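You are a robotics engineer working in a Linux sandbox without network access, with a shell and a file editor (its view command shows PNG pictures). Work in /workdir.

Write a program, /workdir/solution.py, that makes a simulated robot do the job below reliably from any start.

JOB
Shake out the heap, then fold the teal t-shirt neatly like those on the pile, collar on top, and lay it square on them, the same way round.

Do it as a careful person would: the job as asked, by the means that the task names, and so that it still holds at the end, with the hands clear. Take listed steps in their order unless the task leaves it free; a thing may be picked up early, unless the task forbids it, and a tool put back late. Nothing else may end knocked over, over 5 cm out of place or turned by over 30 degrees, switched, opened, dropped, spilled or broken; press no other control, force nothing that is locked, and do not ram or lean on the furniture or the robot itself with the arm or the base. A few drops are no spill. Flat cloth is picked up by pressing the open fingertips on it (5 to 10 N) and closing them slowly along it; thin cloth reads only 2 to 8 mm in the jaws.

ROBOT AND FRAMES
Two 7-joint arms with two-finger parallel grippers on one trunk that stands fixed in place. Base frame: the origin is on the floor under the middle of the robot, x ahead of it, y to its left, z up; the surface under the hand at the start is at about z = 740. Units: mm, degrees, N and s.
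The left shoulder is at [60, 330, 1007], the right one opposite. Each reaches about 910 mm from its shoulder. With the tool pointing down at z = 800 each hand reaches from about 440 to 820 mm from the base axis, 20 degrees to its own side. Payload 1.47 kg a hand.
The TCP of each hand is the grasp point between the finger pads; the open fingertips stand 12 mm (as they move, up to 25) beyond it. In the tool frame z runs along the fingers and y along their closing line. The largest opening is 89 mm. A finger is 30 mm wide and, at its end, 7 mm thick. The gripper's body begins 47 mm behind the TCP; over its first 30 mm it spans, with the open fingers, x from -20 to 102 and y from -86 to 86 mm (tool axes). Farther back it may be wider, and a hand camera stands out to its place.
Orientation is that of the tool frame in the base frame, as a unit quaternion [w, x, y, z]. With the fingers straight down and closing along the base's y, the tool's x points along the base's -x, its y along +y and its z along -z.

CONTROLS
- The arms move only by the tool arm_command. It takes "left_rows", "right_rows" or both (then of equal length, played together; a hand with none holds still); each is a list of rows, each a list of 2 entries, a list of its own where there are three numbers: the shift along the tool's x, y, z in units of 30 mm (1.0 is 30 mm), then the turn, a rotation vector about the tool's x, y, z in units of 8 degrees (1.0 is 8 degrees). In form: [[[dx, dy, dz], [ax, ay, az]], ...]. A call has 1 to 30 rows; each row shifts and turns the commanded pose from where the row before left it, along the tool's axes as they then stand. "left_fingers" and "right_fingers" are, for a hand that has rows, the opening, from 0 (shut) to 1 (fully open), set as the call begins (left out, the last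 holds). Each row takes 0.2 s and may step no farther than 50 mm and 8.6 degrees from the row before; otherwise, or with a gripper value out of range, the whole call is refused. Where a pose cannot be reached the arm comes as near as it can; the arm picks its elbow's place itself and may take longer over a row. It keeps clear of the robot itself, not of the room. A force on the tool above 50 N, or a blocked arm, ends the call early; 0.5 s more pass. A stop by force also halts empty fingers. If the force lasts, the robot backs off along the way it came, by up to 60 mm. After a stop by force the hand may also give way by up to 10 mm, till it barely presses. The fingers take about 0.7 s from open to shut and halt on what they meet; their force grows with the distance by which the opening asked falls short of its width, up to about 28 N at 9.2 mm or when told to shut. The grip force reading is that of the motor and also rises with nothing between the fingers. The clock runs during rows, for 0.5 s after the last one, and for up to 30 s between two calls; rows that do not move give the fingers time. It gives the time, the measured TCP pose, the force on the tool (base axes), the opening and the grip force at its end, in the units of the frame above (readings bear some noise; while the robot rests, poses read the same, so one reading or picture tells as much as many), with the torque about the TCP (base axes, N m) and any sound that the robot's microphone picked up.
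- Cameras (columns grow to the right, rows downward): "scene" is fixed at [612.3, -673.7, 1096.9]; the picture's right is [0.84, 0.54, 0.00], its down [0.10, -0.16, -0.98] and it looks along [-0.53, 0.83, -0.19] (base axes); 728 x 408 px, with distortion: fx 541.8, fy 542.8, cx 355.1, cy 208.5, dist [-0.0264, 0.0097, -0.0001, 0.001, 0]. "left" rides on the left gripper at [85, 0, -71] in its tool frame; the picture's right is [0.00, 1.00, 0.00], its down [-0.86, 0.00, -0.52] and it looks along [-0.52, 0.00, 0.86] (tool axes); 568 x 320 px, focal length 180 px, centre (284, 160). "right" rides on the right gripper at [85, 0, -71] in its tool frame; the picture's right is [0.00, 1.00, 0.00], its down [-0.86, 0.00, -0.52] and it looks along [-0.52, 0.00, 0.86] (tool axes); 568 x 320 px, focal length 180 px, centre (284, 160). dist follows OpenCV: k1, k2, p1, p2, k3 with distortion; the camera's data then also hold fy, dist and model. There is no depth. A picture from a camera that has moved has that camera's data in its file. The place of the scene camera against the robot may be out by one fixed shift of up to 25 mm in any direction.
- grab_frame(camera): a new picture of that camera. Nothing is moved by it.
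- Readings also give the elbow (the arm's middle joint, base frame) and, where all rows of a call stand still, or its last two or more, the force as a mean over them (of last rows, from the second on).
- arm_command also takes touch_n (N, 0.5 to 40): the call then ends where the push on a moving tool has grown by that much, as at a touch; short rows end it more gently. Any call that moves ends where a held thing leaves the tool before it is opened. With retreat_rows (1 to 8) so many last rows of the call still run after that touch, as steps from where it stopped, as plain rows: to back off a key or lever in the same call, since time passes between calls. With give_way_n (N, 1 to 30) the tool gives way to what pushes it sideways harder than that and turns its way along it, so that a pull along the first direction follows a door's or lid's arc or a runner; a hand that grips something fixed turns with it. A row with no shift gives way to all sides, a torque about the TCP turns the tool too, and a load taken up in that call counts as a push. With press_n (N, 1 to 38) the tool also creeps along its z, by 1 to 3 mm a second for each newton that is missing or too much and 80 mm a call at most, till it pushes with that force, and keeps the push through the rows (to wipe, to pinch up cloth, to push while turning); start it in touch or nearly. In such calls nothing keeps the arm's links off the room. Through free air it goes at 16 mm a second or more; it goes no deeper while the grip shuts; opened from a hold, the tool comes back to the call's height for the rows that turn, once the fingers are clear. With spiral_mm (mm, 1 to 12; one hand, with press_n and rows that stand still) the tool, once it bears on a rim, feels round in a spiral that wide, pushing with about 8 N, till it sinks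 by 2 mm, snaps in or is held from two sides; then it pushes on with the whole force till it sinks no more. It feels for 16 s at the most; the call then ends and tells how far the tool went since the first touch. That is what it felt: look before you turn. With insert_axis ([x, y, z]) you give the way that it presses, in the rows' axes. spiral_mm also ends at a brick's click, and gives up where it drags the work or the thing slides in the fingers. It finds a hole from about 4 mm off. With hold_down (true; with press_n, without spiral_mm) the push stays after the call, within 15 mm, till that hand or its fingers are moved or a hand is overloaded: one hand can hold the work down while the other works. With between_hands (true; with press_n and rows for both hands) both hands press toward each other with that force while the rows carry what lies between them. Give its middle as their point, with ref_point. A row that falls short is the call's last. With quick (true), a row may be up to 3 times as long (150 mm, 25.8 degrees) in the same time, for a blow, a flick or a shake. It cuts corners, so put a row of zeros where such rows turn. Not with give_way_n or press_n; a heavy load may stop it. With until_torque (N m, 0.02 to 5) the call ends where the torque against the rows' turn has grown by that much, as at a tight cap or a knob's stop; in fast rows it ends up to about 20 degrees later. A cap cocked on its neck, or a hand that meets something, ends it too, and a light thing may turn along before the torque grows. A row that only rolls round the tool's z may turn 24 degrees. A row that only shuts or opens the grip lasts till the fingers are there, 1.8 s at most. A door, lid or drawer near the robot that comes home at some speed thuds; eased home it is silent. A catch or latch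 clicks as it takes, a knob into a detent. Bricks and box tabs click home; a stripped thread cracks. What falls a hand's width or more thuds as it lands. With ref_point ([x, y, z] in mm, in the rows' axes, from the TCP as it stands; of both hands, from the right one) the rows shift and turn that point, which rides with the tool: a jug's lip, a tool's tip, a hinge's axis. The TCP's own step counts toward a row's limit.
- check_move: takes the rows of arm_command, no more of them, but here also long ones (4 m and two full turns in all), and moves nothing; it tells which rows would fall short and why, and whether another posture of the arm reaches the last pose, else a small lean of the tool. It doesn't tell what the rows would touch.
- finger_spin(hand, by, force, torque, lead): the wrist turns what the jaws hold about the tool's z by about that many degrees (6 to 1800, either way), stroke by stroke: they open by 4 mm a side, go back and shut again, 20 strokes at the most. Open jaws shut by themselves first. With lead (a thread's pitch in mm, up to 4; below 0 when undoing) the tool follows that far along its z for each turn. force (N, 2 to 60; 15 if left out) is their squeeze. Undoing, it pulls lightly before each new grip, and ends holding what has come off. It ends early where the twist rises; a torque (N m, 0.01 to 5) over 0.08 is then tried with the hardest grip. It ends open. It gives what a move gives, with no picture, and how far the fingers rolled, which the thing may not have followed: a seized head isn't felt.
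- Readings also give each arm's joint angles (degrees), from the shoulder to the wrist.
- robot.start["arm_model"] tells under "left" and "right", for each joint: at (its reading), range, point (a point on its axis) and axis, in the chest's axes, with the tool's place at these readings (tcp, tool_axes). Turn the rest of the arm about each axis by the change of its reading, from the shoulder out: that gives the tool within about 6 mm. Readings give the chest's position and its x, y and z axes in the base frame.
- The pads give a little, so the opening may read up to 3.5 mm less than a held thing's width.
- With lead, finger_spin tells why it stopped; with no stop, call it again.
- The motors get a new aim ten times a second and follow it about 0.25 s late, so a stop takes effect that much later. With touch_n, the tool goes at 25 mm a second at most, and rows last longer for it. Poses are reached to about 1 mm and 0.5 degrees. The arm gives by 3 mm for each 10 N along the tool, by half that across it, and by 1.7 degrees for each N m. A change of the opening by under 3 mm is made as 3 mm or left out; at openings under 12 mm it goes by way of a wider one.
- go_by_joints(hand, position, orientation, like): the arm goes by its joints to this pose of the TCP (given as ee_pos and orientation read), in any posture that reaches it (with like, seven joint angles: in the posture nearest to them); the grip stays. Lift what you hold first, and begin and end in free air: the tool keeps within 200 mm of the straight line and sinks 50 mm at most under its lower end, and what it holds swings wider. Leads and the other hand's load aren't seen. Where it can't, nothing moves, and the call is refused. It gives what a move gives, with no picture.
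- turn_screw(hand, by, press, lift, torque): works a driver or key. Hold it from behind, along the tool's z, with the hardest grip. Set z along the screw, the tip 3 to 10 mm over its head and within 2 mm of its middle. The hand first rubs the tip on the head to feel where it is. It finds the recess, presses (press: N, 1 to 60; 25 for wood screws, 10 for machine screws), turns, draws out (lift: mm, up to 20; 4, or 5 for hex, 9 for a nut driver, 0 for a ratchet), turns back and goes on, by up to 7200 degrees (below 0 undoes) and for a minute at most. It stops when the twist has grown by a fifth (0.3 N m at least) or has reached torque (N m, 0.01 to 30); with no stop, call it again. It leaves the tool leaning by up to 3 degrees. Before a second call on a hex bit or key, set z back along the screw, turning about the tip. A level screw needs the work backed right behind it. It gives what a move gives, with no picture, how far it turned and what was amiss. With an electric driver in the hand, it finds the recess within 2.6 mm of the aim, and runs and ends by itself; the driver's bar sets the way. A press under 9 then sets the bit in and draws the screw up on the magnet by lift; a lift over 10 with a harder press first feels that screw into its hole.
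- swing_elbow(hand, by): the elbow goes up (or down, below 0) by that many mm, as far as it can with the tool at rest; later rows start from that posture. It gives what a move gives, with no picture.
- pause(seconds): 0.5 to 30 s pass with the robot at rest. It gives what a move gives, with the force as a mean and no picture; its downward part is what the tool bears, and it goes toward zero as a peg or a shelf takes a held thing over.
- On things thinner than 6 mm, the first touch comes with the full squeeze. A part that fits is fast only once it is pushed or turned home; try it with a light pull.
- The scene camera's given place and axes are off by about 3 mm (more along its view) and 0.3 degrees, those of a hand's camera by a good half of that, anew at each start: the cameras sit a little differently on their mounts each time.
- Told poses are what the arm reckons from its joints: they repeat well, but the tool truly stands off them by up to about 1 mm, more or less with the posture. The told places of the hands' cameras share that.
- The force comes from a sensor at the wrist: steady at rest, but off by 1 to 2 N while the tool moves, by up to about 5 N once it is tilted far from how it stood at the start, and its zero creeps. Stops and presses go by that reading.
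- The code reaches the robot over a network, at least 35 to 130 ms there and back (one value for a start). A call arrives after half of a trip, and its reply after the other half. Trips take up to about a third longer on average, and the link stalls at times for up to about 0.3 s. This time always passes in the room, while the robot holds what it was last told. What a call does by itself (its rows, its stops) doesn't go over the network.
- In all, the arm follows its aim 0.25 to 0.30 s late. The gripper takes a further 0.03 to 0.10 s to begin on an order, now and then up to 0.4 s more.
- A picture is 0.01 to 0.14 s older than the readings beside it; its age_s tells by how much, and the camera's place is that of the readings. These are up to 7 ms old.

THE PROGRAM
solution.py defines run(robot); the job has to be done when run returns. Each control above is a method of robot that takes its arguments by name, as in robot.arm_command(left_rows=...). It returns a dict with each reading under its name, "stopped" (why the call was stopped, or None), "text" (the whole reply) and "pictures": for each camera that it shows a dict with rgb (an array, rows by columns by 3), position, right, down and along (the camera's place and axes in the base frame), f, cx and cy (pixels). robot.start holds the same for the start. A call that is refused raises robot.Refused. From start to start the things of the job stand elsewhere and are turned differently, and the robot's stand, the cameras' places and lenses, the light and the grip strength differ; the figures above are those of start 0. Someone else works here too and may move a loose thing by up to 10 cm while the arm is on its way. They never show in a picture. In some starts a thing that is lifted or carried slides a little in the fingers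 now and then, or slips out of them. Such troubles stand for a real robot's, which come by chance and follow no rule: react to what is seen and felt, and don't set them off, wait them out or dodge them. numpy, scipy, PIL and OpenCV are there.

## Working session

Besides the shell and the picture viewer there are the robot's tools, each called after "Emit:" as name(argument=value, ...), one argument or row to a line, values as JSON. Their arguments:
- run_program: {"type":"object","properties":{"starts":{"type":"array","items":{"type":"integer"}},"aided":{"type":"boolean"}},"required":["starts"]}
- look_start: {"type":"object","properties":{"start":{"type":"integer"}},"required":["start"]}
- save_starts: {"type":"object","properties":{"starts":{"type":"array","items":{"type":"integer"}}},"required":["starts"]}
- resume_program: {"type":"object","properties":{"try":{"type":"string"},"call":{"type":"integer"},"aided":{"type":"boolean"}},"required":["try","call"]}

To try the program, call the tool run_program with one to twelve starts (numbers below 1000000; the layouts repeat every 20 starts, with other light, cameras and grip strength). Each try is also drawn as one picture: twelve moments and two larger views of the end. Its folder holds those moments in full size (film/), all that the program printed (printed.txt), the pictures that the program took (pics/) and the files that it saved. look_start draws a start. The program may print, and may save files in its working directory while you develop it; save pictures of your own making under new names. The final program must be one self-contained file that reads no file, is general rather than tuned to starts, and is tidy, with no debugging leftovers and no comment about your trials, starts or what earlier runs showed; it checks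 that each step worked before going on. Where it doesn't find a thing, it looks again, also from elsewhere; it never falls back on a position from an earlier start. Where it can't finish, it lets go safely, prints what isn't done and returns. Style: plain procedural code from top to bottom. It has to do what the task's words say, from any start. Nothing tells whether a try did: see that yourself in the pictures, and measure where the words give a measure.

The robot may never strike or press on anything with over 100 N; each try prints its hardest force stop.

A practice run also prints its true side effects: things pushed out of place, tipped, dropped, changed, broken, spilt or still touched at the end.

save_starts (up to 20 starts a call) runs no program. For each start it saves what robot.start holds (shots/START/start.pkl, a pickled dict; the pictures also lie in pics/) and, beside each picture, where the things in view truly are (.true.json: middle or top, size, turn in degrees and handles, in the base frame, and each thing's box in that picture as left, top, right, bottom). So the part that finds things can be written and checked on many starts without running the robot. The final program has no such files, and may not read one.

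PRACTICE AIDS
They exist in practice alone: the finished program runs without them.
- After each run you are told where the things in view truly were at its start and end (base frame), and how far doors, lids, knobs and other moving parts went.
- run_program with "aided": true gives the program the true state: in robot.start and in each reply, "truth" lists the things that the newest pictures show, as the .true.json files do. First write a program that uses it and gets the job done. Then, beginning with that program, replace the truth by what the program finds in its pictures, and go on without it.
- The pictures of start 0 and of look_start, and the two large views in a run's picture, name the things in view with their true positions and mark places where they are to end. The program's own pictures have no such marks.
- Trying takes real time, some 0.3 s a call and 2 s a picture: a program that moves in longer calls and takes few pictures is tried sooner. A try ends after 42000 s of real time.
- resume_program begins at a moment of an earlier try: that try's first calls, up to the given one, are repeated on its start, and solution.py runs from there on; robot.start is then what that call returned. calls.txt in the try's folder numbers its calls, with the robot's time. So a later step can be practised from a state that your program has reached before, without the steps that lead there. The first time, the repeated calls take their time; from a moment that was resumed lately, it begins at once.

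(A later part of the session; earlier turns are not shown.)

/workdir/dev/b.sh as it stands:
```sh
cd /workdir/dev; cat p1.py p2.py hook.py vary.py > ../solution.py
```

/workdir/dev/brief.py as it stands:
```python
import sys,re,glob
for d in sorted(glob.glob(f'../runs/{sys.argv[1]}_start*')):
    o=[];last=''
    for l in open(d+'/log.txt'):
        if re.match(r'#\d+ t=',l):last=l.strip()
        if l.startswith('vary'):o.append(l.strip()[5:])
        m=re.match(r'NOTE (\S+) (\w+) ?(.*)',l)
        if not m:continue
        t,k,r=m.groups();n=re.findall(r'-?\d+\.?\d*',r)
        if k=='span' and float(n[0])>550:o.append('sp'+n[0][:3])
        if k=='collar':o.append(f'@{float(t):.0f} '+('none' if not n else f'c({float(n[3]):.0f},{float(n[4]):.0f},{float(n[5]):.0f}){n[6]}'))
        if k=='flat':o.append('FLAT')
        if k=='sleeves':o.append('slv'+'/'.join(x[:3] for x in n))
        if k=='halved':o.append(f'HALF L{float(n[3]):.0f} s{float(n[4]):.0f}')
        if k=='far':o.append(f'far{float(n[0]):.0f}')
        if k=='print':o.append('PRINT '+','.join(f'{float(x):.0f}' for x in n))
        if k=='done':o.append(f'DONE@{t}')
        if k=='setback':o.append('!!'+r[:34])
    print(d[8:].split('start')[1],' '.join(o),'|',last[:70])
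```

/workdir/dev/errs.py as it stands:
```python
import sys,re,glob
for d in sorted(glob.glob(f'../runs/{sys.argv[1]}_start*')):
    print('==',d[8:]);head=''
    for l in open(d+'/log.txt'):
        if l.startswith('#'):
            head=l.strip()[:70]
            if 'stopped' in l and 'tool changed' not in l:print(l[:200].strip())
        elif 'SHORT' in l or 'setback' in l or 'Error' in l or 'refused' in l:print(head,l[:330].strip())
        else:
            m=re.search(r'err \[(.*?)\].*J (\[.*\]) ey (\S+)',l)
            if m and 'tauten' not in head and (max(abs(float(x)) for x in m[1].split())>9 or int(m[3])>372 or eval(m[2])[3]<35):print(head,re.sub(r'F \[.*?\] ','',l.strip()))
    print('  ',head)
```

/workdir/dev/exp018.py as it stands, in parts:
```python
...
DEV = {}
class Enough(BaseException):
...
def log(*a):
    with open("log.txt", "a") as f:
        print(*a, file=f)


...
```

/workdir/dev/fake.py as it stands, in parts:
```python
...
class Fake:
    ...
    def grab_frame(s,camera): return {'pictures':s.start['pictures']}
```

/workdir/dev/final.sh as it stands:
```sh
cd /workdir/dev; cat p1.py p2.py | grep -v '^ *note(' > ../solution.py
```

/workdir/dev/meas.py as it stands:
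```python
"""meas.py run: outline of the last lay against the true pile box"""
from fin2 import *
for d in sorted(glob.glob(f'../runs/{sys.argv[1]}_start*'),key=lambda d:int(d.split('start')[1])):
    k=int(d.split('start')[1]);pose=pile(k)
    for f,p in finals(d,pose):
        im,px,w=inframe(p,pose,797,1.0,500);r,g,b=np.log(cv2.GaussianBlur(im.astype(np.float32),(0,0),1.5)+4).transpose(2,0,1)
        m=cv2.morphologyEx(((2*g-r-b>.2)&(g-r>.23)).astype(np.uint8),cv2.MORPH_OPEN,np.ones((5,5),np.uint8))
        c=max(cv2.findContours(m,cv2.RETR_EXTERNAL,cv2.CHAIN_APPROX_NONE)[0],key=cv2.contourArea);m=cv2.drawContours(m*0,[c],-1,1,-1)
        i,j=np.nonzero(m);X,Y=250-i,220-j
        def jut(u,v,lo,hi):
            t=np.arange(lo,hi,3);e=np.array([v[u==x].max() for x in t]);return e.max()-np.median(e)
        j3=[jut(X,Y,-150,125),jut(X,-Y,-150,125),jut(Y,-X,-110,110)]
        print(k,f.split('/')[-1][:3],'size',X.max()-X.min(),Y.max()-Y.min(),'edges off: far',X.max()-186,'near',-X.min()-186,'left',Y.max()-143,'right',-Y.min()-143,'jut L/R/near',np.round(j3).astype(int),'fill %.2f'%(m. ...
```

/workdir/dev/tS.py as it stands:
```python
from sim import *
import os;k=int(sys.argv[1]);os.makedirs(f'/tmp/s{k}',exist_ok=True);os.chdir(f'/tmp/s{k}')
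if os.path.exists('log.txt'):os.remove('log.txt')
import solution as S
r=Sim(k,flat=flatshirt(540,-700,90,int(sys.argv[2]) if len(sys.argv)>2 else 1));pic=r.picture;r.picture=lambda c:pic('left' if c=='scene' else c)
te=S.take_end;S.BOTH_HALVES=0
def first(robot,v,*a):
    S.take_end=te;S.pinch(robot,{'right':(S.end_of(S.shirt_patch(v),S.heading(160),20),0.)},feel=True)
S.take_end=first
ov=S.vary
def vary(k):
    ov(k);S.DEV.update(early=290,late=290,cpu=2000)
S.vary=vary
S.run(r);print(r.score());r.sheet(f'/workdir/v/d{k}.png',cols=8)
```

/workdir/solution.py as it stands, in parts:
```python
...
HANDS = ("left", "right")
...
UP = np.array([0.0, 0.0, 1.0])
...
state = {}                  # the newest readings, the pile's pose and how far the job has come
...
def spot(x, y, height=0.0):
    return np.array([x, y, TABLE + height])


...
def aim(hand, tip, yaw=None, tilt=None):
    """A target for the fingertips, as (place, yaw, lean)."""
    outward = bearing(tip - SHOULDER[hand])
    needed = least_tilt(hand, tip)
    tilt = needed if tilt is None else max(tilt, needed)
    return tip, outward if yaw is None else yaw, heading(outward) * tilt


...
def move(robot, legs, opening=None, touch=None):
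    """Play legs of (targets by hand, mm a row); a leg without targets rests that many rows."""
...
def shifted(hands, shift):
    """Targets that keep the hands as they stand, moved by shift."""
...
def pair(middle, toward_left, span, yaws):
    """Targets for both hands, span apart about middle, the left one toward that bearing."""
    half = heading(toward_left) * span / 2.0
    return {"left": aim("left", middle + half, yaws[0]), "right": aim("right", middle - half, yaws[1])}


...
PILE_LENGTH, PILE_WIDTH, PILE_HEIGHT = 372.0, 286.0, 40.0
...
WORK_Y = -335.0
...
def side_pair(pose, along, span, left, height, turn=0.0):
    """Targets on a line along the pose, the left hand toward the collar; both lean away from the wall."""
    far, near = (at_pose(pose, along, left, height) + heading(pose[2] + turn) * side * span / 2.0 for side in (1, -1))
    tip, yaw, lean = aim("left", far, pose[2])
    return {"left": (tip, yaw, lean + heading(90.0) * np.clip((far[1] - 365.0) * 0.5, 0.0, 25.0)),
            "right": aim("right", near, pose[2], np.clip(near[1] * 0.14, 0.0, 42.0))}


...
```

```bash
cd /workdir/dev; cat > vary.py <<'E'


def vary(k):
    import os
    n = int(os.getcwd().split("_start")[1].split("_")[0]) if "_start" in os.getcwd() else k
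    DEV.update(early=125, late=300, crease=n in (64, 66, 72, 75, 62, 70, 5))
    log("vary", n, "crease" if DEV["crease"] else "plain")


def tops(label):
    r = DEV["spy"].grab_frame(camera="scene")
    log("NOTE", state.get("t"), "tops", label, [(t["top_z"], t["centre"][2]) for t in r.get("truth", []) if "lab" in t["name"]])


def pat(robot, targets):
    move(robot, [(targets(70.0), 70), (targets(35.0), 40)])
    move(robot, [(targets(3.0), 10)], touch=10.0)
    move(robot, [(targets(70.0), 40)])


plain_across, plain_measure, plain_sides = fold_across, measure_halved, fold_sides_onto_pile


def fold_across(robot, view, collar):
    plain_across(robot, view, collar)
    if DEV["crease"]:
        move(robot, [(shifted(HANDS, UP * 60.0), 40)])
        tops("halved")
        for shift in (0.0, 67.0, -67.0):
            pat(robot, lambda h: pair(spot(295, WORK_Y + shift, h), 90.0, 266.0, (-90.0, -90.0)))
        tops("creased")


def pat_flat(robot):
    pile = state["pile"]
    tops("laid")
    for left in (118.0, -118.0):
        above, near, down = (side_pair(pile, -55.0, 205.0, left, PILE_HEIGHT + height) for height in (85, 40, 5))
        move(robot, [(above, 70), (near, 40)])
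        move(robot, [(down, 10)], touch=10.0)
        move(robot, [(above, 30)])
    tops("four")
    for left in (-122.0, 122.0):
        pat(robot, lambda h: side_pair(pile, 5.0, 205.0, left, PILE_HEIGHT + 2.0 + h))
    tops("eight")
    for left in (122.0, 45.0, -45.0, -122.0):
        pat(robot, lambda h: {"right": side_pair(pile, -65.0 if abs(left) < 100 else 75.0, 205.0, left, PILE_HEIGHT + 2.0 + h)["right"],
                              "left": side_pair(pile, -65.0 if abs(left) < 100 else 75.0, 205.0, left, PILE_HEIGHT + 75.0)["left"]})
    tops("twelve")
    move(robot, [(side_pair(pile, -55.0, 205.0, -100.0, 250.0), 80)])
    move(robot, [({"right": aim("right", spot(380, -120, 300))}, 110)])
    DEV["forced"] = "done"


main_setback = note


def note(*a):
    main_setback(*a)
    if a[0] == "setback":
        raise Enough()
E
sh b.sh; cp ../solution.py exp020.py; cat dry.sh; cat armonly.py | head -40; timeout 500 python3 tS.py 5 -1 2>&1 | tail -5; grep -E "NOTE|Error|Trace" /tmp/s5/log.txt | cut -c1-140
```

```text
cd /workdir/dev; cat p1.py p2.py hook.py vary.py dry.py > ../solution.py


def run(robot):
    DEV.update(spy=Spy(robot), scene=False, early=999, late=999)
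    robot = DEV["spy"]
    remember(robot.start); state.update({"missed": [], "on pile": False})
    try:
        view, _ = survey(robot)
        for place in (spot(258, -191, 170),):
            out = bearing(place - SHOULDER["right"]); t = pinch_target("right", place - UP * 170, out - 150)
            move(robot, [({"right": (t[0] + UP * 300,) + t[1:]}, 110), ({"right": (t[0] + UP * 170,) + t[1:]}, 60)])
            p, R = measured("right")
            log("CHECK", robot.r.check_move(right_rows=rows_through((p, R), [(p - UP * 170 * i / 5, R) for i in range(1, 6)]))["text"][:600])
            move(robot, [({"right": aim("right", spot(450, -230, 520))}, 100)])
        survey(robot)
        collar, length, pile = np.array([660.0, -330, 2]), 362.0, state["pile"]
        for far in (-135.0,):
            span, middle = far + 328 - 3, (far - 328) / 2; along = middle + 181
            move(robot, [(side_pair(collar, middle, span, 70.0, 220.0), 110), (side_pair(collar, middle, span, 139, 545.0), 70)], {"left": 0, "right": 0})
            move(robot, [(side_pair(pile, along, span, Z_PATH[0][0], PILE_HEIGHT + 495.0), 48), ({}, 2)])
            for left, height, turn in Z_PATH:
                move(robot, [(side_pair(pile, along, span, left, PILE_HEIGHT + height, turn), 40)])
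            move(robot, [(shifted(HANDS, UP * 80.0), 40), (side_pair(pile, along, span, -100.0, 250.0), 80)])
            move(robot, [({"right": aim("right", spot(380, -120, 300))}, 110)])
            move(robot, [({"right": lookout("right"), "left": overhead(pile, 350.0, pile[2])}, 110)], {hand: 1.0 for hand in HANDS})
    except Exception:
        log(traceback.format_exc()); print(traceback.format_exc()[-200:])
   pinch right layers [2, 2, 2, 2] uv [196. 573.]
   pinch left layers [2, 2, 2, 2] uv [-200.  308.]
   pinch right layers [2, 2, 2, 2] uv [198. 309.]
time cap
{'collar': 68, 'fold': 34, 'left': -431, 'right': -761, 'neck': -551, 'up': True, 'top': 6, 'low': -38}
NOTE 7.2 pile [534.9 242.4 -15. ] 0.97
NOTE 28.8 corner [ 331.  -246.9  740. ]
NOTE 39.4 span 732.61
NOTE 58.5 pile [534.9 242.4 -15. ] 0.97
NOTE 58.5 collar [ 551.  -426.7  -42.6] [ 529.  -420.7  -46.4] 0.77
NOTE 89.4 pile [534.9 242.4 -15. ] 0.97
NOTE 89.4 flat [ 813.4 -334.3    0.9]
NOTE 89.4 across [228.0, 222.0]
NOTE 97.6 span 390.0
NOTE 98.7 span 412.51
NOTE 109.0 tops halved []
NOTE 124.3 tops creased []
NOTE 134.9 pile [534.9 242.4 -15. ] 0.97
NOTE 134.9 collar [ 623.4 -334.7    0.7] [ 617.4 -330.7    0.7] 0.95
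NOTE 134.9 sleeves 300.0
NOTE 134.9 halved [ 617.4 -330.7    0.7] 348.0 -0.49 [346.0, 352.0, 349.0, 349.0, 349.0, 346.0, 346.0, 349.0, 346.0]
NOTE 134.9 setback the first fold is crooked
```

```bash
cd /workdir/dev; python3 - <<'E'
s=open('vary.py').read()
a=s.index('    for left in (-122.0, 122.0):');b=s.index('    tops("twelve")')
s=s[:a]+'''    for i, places in enumerate((((107, -122), (-97, -122)), ((107, 122), (-167, 45)), ((-25, 122), (-167, -45)), ((-95, 122), (-27, -122)))):
        pat(robot, lambda h: {hand: side_pair(pile, along, 0.0, left, PILE_HEIGHT + 2.0 + h)[hand] for hand, (along, left) in zip(HANDS, places)})
        if i == 1:
            tops("eight")
'''+s[b:]
s=s.replace('''    move(robot, [(side_pair(pile, -55.0, 205.0, -100.0, 250.0), 80)])
    move(robot, [({"right": aim("right", spot(380, -120, 300))}, 110)])''','''    move(robot, [(shifted(HANDS, UP * 100.0), 80)])
    move(robot, [({"right": aim("right", spot(380, -160, 300))}, 110)])''')
open('vary.py','w').write(s)
E
sh b.sh; cp ../solution.py exp020.py; sed 's/^S.run(r)/S.SOFT=("the first fold is crooked",);S.run(r)/' tS.py > tS2.py; timeout 500 python3 tS2.py 5 -1 2>&1 | tail -3; grep -E "NOTE|Error|Trace|SHORT" /tmp/s5/log.txt | tail -12 | cut -c1-140; cat dry.py
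```

```text
   !! call 85 {'right floor': -3, 'right j6': -3} {'left': [-13.0, 9.0, 9.0, 122.0, -3.0, 49.0, -17.0], 'right': [29.0, 27.0, 31.0, 115.0, -52.0, 11.0, 117.0]}
time cap
{'collar': -7, 'fold': 1, 'left': 30, 'right': -41, 'neck': -4, 'up': True, 'top': 52, 'low': -38}
NOTE 134.9 sleeves 300.0
NOTE 134.9 halved [ 617.4 -330.7    0.7] 348.0 -0.49 [346.0, 352.0, 349.0, 349.0, 349.0, 346.0, 346.0, 349.0, 346.0]
NOTE 134.9 SOFT the first fold is crooked
NOTE 140.6 far -48.0
NOTE 157.5 tops laid []
NOTE 169.3 tops four []
NOTE 179.9 tops eight []
NOTE 190.4 tops twelve []
NOTE 195.2 laid [534.9 242.4 -15. ]
NOTE 195.2 print [  4.  -11.1] 1.7
NOTE 195.2 edge 90.0 [168 171 171 171 168 171 168 168 174 174 171 171 168 171 171 165 162 165 156 132 132]
NOTE 195.2 setback some of the shirt juts out


real_vary = vary


def vary(k):
    """Arm-only rehearsal: nominal sightings, no cloth is touched."""
    global holding, leg_poses, find_collar, pose_by_print, extent, end_of, shirt_patch, tauten, take_end, SOFT, BOTH_HALVES
    real_vary(k); DEV.update(scene=False, early=999, late=200, force=("done",))
    SOFT = ("the print does not show on the pile", "the first fold is crooked", "the shirt does not lie square on the pile", "some of the shirt juts out", "the left sleeve is caught between the layers")
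    BOTH_HALVES = -5
    g = np.random.default_rng(k); old_poses, old_tauten = leg_poses, tauten
    holding = lambda hands: all(state[h + "_opening"] < 22 for h in hands)
    def lifted(hand, target):
        tip, yaw, lean = target
        if np.hypot(tip[0] - 325, tip[1] + 90) < 260 and tip[2] < 915 and not (state.get("on pile") and tip[1] > 60):
            return aim(hand, np.array([tip[0], tip[1], 915.0]), yaw)
        return tip + UP * (4 if tip[2] < 750 else 0), yaw, lean
    def leg_poses(hand, start, end):
        return old_poses(hand, lifted(hand, start) if start[0][2] < 900 and not state.get("on pile") and 0 else start, lifted(hand, end))
    calls = []
    def find_collar(v, w):
        calls.append(1)
        return np.array([g.uniform(465, 550), g.uniform(-470, -410), g.uniform(-53, -44)]) if len(calls) % 2 else np.array([652.0, -335.0, g.uniform(-2, 4)])
    pose_by_print = lambda w, e: np.array([795.0, -335.0, g.uniform(-3, 3)])
    extent = lambda v, p, d: 112.0 if d[0] < -0.9 else 80.0 if d[0] > 0.5 else 225.0
    end_of = lambda *a: spot(g.uniform(325, 450), g.uniform(-260, -190))
    shirt_patch = lambda v: None
    def tauten(robot, most):
        return old_tauten(robot, min(most, 770.0) if most > 600 else most - 25)
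    def take_end(robot, *a):
        if DEV.get("forced"):
            raise Enough()
        pinch(robot, {"right": (spot(260, -190), -115.0) if k % 2 else (spot(393, 10), 57.0)})
```

Emit:
run_program(
  starts=[64,65,66,69,72,74,75,79,62,82,70,61],
  aided=true,
)

```text
start 64: the program ran to its end; ended at 195 s after 112 calls; force stops 0; side effects: none; picture: runs/020_start64/film.png
truly, at the start (base frame, mm): teal lab t-shirt middle [334.0, -112.0, 784.0], its own corners (two of the hem, then the upper outer ends) [[427.0, -104.0, 744.0], [323.0, -131.0, 742.0], [414.0, 13.0, 752.0], [402.0, -172.0, 741.0]], the middle of its top edge [224.0, -81.0, 745.0], 12% lying open; folded teal t-shirt middle [552.0, 220.0, 769.0], turned -87.0 degrees; folded teal t-shirt middle [568.0, 227.0, 749.0], turned -90.0 degrees
truly, at the end (base frame, mm): teal lab t-shirt middle [534.0, 217.0, 790.0], its own corners (two of the hem, then the upper outer ends) [[673.0, 260.0, 782.0], [671.0, 165.0, 781.0], [581.0, 210.0, 780.0], [586.0, 191.0, 795.0]], the middle of its top edge [714.0, 227.0, 781.0], 30% lying open; folded teal t-shirt middle [552.0, 220.0, 769.0], turned -87.0 degrees; folded teal t-shirt middle [568.0, 227.0, 749.0], turned -90.0 degrees
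time cap

start 65: the program ran to its end; ended at 176 s after 100 calls; force stops 0; side effects: none; picture: runs/020_start65/film.png
truly, at the start (base frame, mm): teal lab t-shirt middle [334.0, -112.0, 784.0], its own corners (two of the hem, then the upper outer ends) [[427.0, -104.0, 744.0], [323.0, -131.0, 742.0], [414.0, 13.0, 752.0], [402.0, -172.0, 741.0]], the middle of its top edge [224.0, -81.0, 745.0], 12% lying open; folded teal t-shirt middle [535.0, 242.0, 769.0], turned -105.0 degrees; folded teal t-shirt middle [550.0, 248.0, 749.0], turned -108.0 degrees
truly, at the end (base frame, mm): teal lab t-shirt middle [512.0, 248.0, 791.0], its own corners (two of the hem, then the upper outer ends) [[633.0, 239.0, 781.0], [623.0, 158.0, 782.0], [574.0, 236.0, 780.0], [553.0, 213.0, 805.0]], the middle of its top edge [692.0, 201.0, 781.0], 30% lying open; folded teal t-shirt middle [535.0, 242.0, 769.0], turned -105.0 degrees; folded teal t-shirt middle [550.0, 248.0, 749.0], turned -108.0 degrees
time cap

start 66: the program ran to its end; ended at 189 s after 112 calls; force stops 0; side effects: none; picture: runs/020_start66/film.png
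truly, at the start (base frame, mm): teal lab t-shirt middle [333.0, -112.0, 784.0], its own corners (two of the hem, then the upper outer ends) [[427.0, -104.0, 744.0], [323.0, -131.0, 742.0], [414.0, 13.0, 752.0], [402.0, -172.0, 741.0]], the middle of its top edge [224.0, -81.0, 745.0], 12% lying open; folded teal t-shirt middle [509.0, 212.0, 769.0], turned -100.0 degrees; folded teal t-shirt middle [524.0, 213.0, 749.0], turned -102.0 degrees
truly, at the end (base frame, mm): teal lab t-shirt middle [489.0, 214.0, 791.0], its own corners (two of the hem, then the upper outer ends) [[632.0, 242.0, 784.0], [604.0, 136.0, 783.0], [542.0, 201.0, 780.0], [538.0, 165.0, 790.0]], the middle of its top edge [666.0, 183.0, 781.0], 29% lying open; folded teal t-shirt middle [508.0, 212.0, 769.0], turned -100.0 degrees; folded teal t-shirt middle [524.0, 213.0, 749.0], turned -102.0 degrees
time cap

start 69: the program ran to its end; ended at 179 s after 100 calls; force stops 0; side effects: none; picture: runs/020_start69/film.png
truly, at the start (base frame, mm): teal lab t-shirt middle [334.0, -112.0, 784.0], its own corners (two of the hem, then the upper outer ends) [[427.0, -104.0, 744.0], [323.0, -131.0, 742.0], [414.0, 13.0, 752.0], [402.0, -172.0, 741.0]], the middle of its top edge [224.0, -81.0, 745.0], 12% lying open; folded teal t-shirt middle [429.0, 264.0, 769.0], turned -101.0 degrees; folded teal t-shirt middle [444.0, 267.0, 749.0], turned -104.0 degrees
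truly, at the end (base frame, mm): teal lab t-shirt middle [412.0, 269.0, 790.0], its own corners (two of the hem, then the upper outer ends) [[537.0, 265.0, 781.0], [520.0, 188.0, 785.0], [461.0, 254.0, 780.0], [471.0, 220.0, 797.0]], the middle of its top edge [594.0, 236.0, 781.0], 30% lying open; folded teal t-shirt middle [429.0, 264.0, 769.0], turned -101.0 degrees; folded teal t-shirt middle [444.0, 267.0, 749.0], turned -104.0 degrees
time cap

start 72: the program ran to its end; ended at 199 s after 112 calls; force stops 0; side effects: none; picture: runs/020_start72/film.png
truly, at the start (base frame, mm): teal lab t-shirt middle [334.0, -112.0, 784.0], its own corners (two of the hem, then the upper outer ends) [[427.0, -104.0, 744.0], [323.0, -131.0, 742.0], [414.0, 13.0, 752.0], [402.0, -172.0, 741.0]], the middle of its top edge [224.0, -81.0, 745.0], 12% lying open; folded teal t-shirt middle [482.0, 281.0, 769.0], turned -87.0 degrees; folded teal t-shirt middle [498.0, 288.0, 749.0], turned -90.0 degrees
truly, at the end (base frame, mm): teal lab t-shirt middle [464.0, 285.0, 791.0], its own corners (two of the hem, then the upper outer ends) [[569.0, 331.0, 797.0], [606.0, 235.0, 780.0], [503.0, 301.0, 780.0], [521.0, 260.0, 796.0]], the middle of its top edge [639.0, 295.0, 781.0], 29% lying open; folded teal t-shirt middle [482.0, 281.0, 769.0], turned -87.0 degrees; folded teal t-shirt middle [498.0, 288.0, 749.0], turned -90.0 degrees
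time cap

start 74: the program ran to its end; ended at 168 s after 100 calls; force stops 0; side effects: none; picture: runs/020_start74/film.png
truly, at the start (base frame, mm): teal lab t-shirt middle [333.0, -112.0, 784.0], its own corners (two of the hem, then the upper outer ends) [[427.0, -104.0, 744.0], [323.0, -131.0, 742.0], [414.0, 13.0, 752.0], [402.0, -172.0, 741.0]], the middle of its top edge [224.0, -81.0, 745.0], 12% lying open; folded teal t-shirt middle [525.0, 243.0, 769.0], turned -92.0 degrees; folded teal t-shirt middle [542.0, 243.0, 749.0], turned -95.0 degrees
truly, at the end (base frame, mm): teal lab t-shirt middle [509.0, 237.0, 790.0], its own corners (two of the hem, then the upper outer ends) [[627.0, 252.0, 781.0], [630.0, 171.0, 784.0], [562.0, 243.0, 780.0], [572.0, 190.0, 789.0]], the middle of its top edge [691.0, 236.0, 781.0], 30% lying open; folded teal t-shirt middle [525.0, 243.0, 769.0], turned -93.0 degrees; folded teal t-shirt middle [542.0, 243.0, 749.0], turned -95.0 degrees
time cap

start 75: the program ran to its end; ended at 187 s after 112 calls; force stops 0; side effects: none; picture: runs/020_start75/film.png
truly, at the start (base frame, mm): teal lab t-shirt middle [317.0, -67.0, 784.0], its own corners (two of the hem, then the upper outer ends) [[223.0, -75.0, 744.0], [327.0, -49.0, 742.0], [237.0, -193.0, 752.0], [248.0, -8.0, 741.0]], the middle of its top edge [426.0, -99.0, 745.0], 12% lying open; folded teal t-shirt middle [521.0, 278.0, 769.0], turned -88.0 degrees; folded teal t-shirt middle [538.0, 284.0, 749.0], turned -91.0 degrees
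truly, at the end (base frame, mm): teal lab t-shirt middle [502.0, 275.0, 791.0], its own corners (two of the hem, then the upper outer ends) [[626.0, 320.0, 781.0], [633.0, 252.0, 782.0], [558.0, 278.0, 780.0], [545.0, 239.0, 804.0]], the middle of its top edge [686.0, 278.0, 781.0], 29% lying open; folded teal t-shirt middle [521.0, 278.0, 769.0], turned -88.0 degrees; folded teal t-shirt middle [538.0, 284.0, 749.0], turned -91.0 degrees
time cap

start 79: the program ran to its end; ended at 180 s after 100 calls; force stops 0; side effects: none; picture: runs/020_start79/film.png
truly, at the start (base frame, mm): teal lab t-shirt middle [334.0, -112.0, 784.0], its own corners (two of the hem, then the upper outer ends) [[427.0, -104.0, 744.0], [323.0, -131.0, 742.0], [414.0, 13.0, 752.0], [402.0, -172.0, 741.0]], the middle of its top edge [224.0, -81.0, 745.0], 12% lying open; folded teal t-shirt middle [460.0, 250.0, 769.0], turned -73.0 degrees; folded teal t-shirt middle [471.0, 258.0, 749.0], turned -76.0 degrees
truly, at the end (base frame, mm): teal lab t-shirt middle [440.0, 242.0, 790.0], its own corners (two of the hem, then the upper outer ends) [[569.0, 307.0, 781.0], [583.0, 234.0, 781.0], [470.0, 272.0, 780.0], [497.0, 226.0, 794.0]], the middle of its top edge [609.0, 297.0, 781.0], 29% lying open; folded teal t-shirt middle [460.0, 250.0, 769.0], turned -73.0 degrees; folded teal t-shirt middle [471.0, 258.0, 749.0], turned -76.0 degrees
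time cap

start 62: the program ran to its end; ended at 182 s after 112 calls; force stops 0; side effects: none; picture: runs/020_start62/film.png
truly, at the start (base frame, mm): teal lab t-shirt middle [334.0, -112.0, 784.0], its own corners (two of the hem, then the upper outer ends) [[427.0, -104.0, 744.0], [323.0, -131.0, 742.0], [414.0, 13.0, 752.0], [402.0, -172.0, 741.0]], the middle of its top edge [224.0, -81.0, 745.0], 12% lying open; folded teal t-shirt middle [527.0, 200.0, 769.0], turned -82.0 degrees; folded teal t-shirt middle [541.0, 214.0, 749.0], turned -85.0 degrees
truly, at the end (base frame, mm): teal lab t-shirt middle [514.0, 195.0, 790.0], its own corners (two of the hem, then the upper outer ends) [[635.0, 258.0, 781.0], [660.0, 133.0, 783.0], [574.0, 208.0, 780.0], [569.0, 182.0, 800.0]], the middle of its top edge [693.0, 228.0, 781.0], 30% lying open; folded teal t-shirt middle [527.0, 200.0, 769.0], turned -82.0 degrees; folded teal t-shirt middle [541.0, 214.0, 749.0], turned -85.0 degrees
time cap

start 82: the program ran to its end; ended at 171 s after 100 calls; force stops 0; side effects: none; picture: runs/020_start82/film.png
truly, at the start (base frame, mm): teal lab t-shirt middle [333.0, -112.0, 784.0], its own corners (two of the hem, then the upper outer ends) [[427.0, -104.0, 744.0], [323.0, -131.0, 742.0], [414.0, 13.0, 752.0], [402.0, -172.0, 741.0]], the middle of its top edge [224.0, -81.0, 745.0], 12% lying open; folded teal t-shirt middle [527.0, 200.0, 769.0], turned -82.0 degrees; folded teal t-shirt middle [541.0, 214.0, 749.0], turned -85.0 degrees
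truly, at the end (base frame, mm): teal lab t-shirt middle [493.0, 196.0, 793.0], its own corners (two of the hem, then the upper outer ends) [[613.0, 240.0, 782.0], [574.0, 216.0, 792.0], [555.0, 212.0, 780.0], [571.0, 165.0, 801.0]], the middle of its top edge [685.0, 217.0, 781.0], 29% lying open; folded teal t-shirt middle [527.0, 200.0, 769.0], turned -82.0 degrees; folded teal t-shirt middle [541.0, 214.0, 749.0], turned -85.0 degrees
time cap

start 70: the program ran to its end; ended at 196 s after 112 calls; force stops 0; side effects: none; picture: runs/020_start70/film.png
truly, at the start (base frame, mm): teal lab t-shirt middle [333.0, -112.0, 784.0], its own corners (two of the hem, then the upper outer ends) [[427.0, -104.0, 744.0], [323.0, -131.0, 742.0], [414.0, 13.0, 752.0], [402.0, -172.0, 741.0]], the middle of its top edge [224.0, -81.0, 745.0], 12% lying open; folded teal t-shirt middle [552.0, 215.0, 769.0], turned -80.0 degrees; folded teal t-shirt middle [566.0, 230.0, 749.0], turned -83.0 degrees
truly, at the end (base frame, mm): teal lab t-shirt middle [534.0, 215.0, 791.0], its own corners (two of the hem, then the upper outer ends) [[665.0, 265.0, 781.0], [670.0, 203.0, 781.0], [597.0, 240.0, 780.0], [582.0, 191.0, 801.0]], the middle of its top edge [715.0, 246.0, 781.0], 29% lying open; folded teal t-shirt middle [552.0, 215.0, 769.0], turned -80.0 degrees; folded teal t-shirt middle [566.0, 230.0, 749.0], turned -83.0 degrees
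time cap

start 61: the program ran to its end; ended at 181 s after 104 calls; force stops 0; side effects: none; picture: runs/020_start61/film.png
truly, at the start (base frame, mm): teal lab t-shirt middle [334.0, -112.0, 784.0], its own corners (two of the hem, then the upper outer ends) [[427.0, -104.0, 744.0], [323.0, -131.0, 742.0], [414.0, 13.0, 752.0], [402.0, -172.0, 741.0]], the middle of its top edge [224.0, -81.0, 745.0], 12% lying open; folded teal t-shirt middle [486.0, 238.0, 769.0], turned -90.0 degrees; folded teal t-shirt middle [503.0, 241.0, 749.0], turned -93.0 degrees
truly, at the end (base frame, mm): teal lab t-shirt middle [473.0, 237.0, 791.0], its own corners (two of the hem, then the upper outer ends) [[584.0, 281.0, 793.0], [599.0, 174.0, 783.0], [542.0, 223.0, 780.0], [528.0, 204.0, 795.0]], the middle of its top edge [653.0, 242.0, 781.0], 29% lying open; folded teal t-shirt middle [486.0, 238.0, 769.0], turned -90.0 degrees; folded teal t-shirt middle [503.0, 241.0, 749.0], turned -93.0 degrees
time cap
```

```bash
cd /workdir/dev; sh final.sh; cmp ../solution.py final019.py; python3 brief.py 020 | cut -c1-170; for d in ../runs/020_start*; do echo $d $(grep -E "^vary|tops" $d/log.txt | sed -E 's/NOTE [0-9.]+ tops//; s/\.0//g; s/[][()]//g' | tr '\n' ';'); done | cut -c9-; python3 errs.py 020 | tail -20; python3 meas.py 020; python3 fin2.py 020; cp ../v/a.png ../v/fin020.png
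```

```text
61 61 plain sp755 @58 c(484,-467,-53)0.85 FLAT @119 c(642,-348,0)0.89 slv306 HALF L366 s-1 far-110 PRINT 8,6,3 DONE@180.4 | #102 t=180.4 w=7053 _run_code/check_on_pile n=
62 62 crease sp767 @56 c(551,-464,-48)0.92 FLAT @127 c(647,-340,0)0.93 slv306 HALF L365 s-1 far-83 PRINT 8,-2,2 DONE@181.4 | #110 t=181.4 w=6875 _run_code/check_on_pile n
64 64 crease sp770 @58 c(501,-476,-50)0.85 FLAT @132 c(644,-361,-1)0.88 slv297 HALF L367 s0 far-85 PRINT 4,8,1 DONE@194.6 | #110 t=194.6 w=7217 _run_code/check_on_pile n=
65 65 plain sp764 @58 c(481,-484,-52)0.9 FLAT @116 c(644,-337,-0)0.95 slv297 HALF L365 s-2 far-81 PRINT 4,-2,0 DONE@175.5 | #98 t=175.5 w=7032 _run_code/check_on_pile n=3
66 66 crease sp771 @59 c(491,-494,-51)0.9 FLAT @129 c(635,-344,1)0.93 slv297 HALF L363 s-1 far-78 PRINT 7,-3,1 DONE@188.3 | #110 t=188.3 w=7169 _run_code/check_on_pile n=
69 69 plain sp760 @60 c(476,-480,-53)0.85 FLAT @117 c(642,-338,1)0.9 slv303 HALF L368 s1 far-87 PRINT 10,12,1 DONE@178.5 | #98 t=178.5 w=7275 _run_code/check_on_pile n=3
70 70 crease sp771 @58 c(549,-436,-43)0.93 FLAT @135 c(645,-342,-1)0.93 slv312 HALF L364 s-0 far-80 PRINT 4,-6,2 DONE@195.7 | #110 t=195.7 w=7063 _run_code/check_on_pile 
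72 72 crease sp766 @60 c(481,-475,-53)0.82 FLAT @136 c(635,-337,1)0.88 slv303 HALF L353 s-1 far-58 PRINT -1,4,0 DONE@198.6 | #110 t=198.6 w=6939 _run_code/check_on_pile n
74 74 plain sp769 @57 c(484,-487,-53)0.84 FLAT @111 c(651,-345,-0)0.9 slv309 HALF L377 s1 far-106 PRINT 9,10,0 !!some of the shirt juts out | #98 t=168.2 w=6540 _run_code
75 75 crease sp745 @58 c(475,-454,-52)0.84 FLAT @127 c(648,-342,0)0.95 slv294 HALF L367 s-1 far-87 PRINT 5,1,1 DONE@186.7 | #110 t=186.7 w=7094 _run_code/check_on_pile n=
79 79 plain sp759 @59 c(542,-456,-46)0.91 FLAT @117 c(636,-338,1)0.79 slv288 HALF L359 s-0 far-71 PRINT -0,-1,1 DONE@180.1 | #98 t=180.1 w=6968 _run_code/check_on_pile n=
82 82 plain sp769 @57 c(551,-454,-47)0.92 FLAT @114 c(643,-338,-0)0.94 slv297 HALF L370 s-1 far-91 PRINT 3,-6,0 DONE@170.9 | #98 t=170.9 w=6464 _run_code/check_on_pile n=
020_start61 vary 61 plain; laid 823, 793; four 814, 792; eight 814, 792; twelve 815, 791;
020_start62 vary 62 crease; halved 779, 748; creased 779, 748; laid 829, 792; four 819, 791; eight 815, 791; twelve 815, 790;
020_start64 vary 64 crease; halved 780, 748; creased 780, 748; laid 832, 792; four 817, 791; eight 820, 790; twelve 819, 790;
020_start65 vary 65 plain; laid 823, 792; four 818, 791; eight 818, 791; twelve 820, 791;
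020_start66 vary 66 crease; halved 778, 749; creased 777, 749; laid 834, 793; four 823, 792; eight 822, 791; twelve 820, 791;
020_start69 vary 69 plain; laid 830, 792; four 818, 791; eight 815, 790; twelve 815, 790;
020_start70 vary 70 crease; halved 772, 747; creased 772, 747; laid 824, 792; four 817, 791; eight 815, 791; twelve 815, 791;
020_start72 vary 72 crease; halved 776, 748; creased 776, 748; laid 823, 792; four 818, 791; eight 818, 791; twelve 819, 791;
020_start74 vary 74 plain; laid 824, 792; four 820, 791; eight 816, 791; twelve 817, 790;
020_start75 vary 75 crease; halved 773, 748; creased 773, 748; laid 820, 792; four 816, 791; eight 815, 791; twelve 815, 791;
020_start79 vary 79 plain; laid 827, 791; four 818, 790; eight 818, 790; twelve 817, 790;
020_start82 vary 82 plain; laid 831, 795; four 823, 794; eight 822, 793; twelve 821, 793;
   #112 pic scene
== 020_start65
   #100 pic scene
== 020_start66
   #112 pic scene
== 020_start69
   #100 pic scene
== 020_start70
   #112 pic scene
== 020_start72
   #112 pic scene
== 020_start74
#100 pic scene NOTE 168.2 setback some of the shirt juts out
   #100 pic scene
== 020_start75
   #112 pic scene
== 020_start79
   #100 pic scene
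== 020_start82
   #100 pic scene
61 128 size 365 293 edges off: far -1 near -6 left 7 right 0 jut L/R/near [3 4 3] fill 0.90
62 133 size 368 300 edges off: far 0 near -4 left 3 right 11 jut L/R/near [2 4 7] fill 0.90
64 135 size 361 301 edges off: far -8 near -3 left 4 right 11 jut L/R/near [2 2 4] fill 0.92
65 122 size 374 294 edges off: far -7 near 9 left 6 right 2 jut L/R/near [ 2  2 12] fill 0.90
66 134 size 362 293 edges off: far -11 near 1 left 3 right 4 jut L/R/near [4 3 5] fill 0.91
69 122 size 367 294 edges off: far -5 near 0 left 9 right -1 jut L/R/near [2 4 8] fill 0.90
70 136 size 367 286 edges off: far -2 near -3 left 8 right -8 jut L/R/near [3 4 4] fill 0.91
72 135 size 359 299 edges off: far -8 near -5 left 15 right -2 jut L/R/near [3 3 9] fill 0.90
74 121 size 368 313 edges off: far -1 near -3 left 2 right 25 jut L/R/near [ 2 14 10] fill 0.88
75 133 size 368 281 edges off: far -6 near 2 left 3 right -8 jut L/R/near [6 2 6] fill 0.91
79 123 size 361 296 edges off: far -11 near 0 left 6 right 4 jut L/R/near [6 2 9] fill 0.91
82 122 size 373 283 edges off: far -10 near 11 left 9 right -12 jut L/R/near [ 2  4 10] fill 0.91
```

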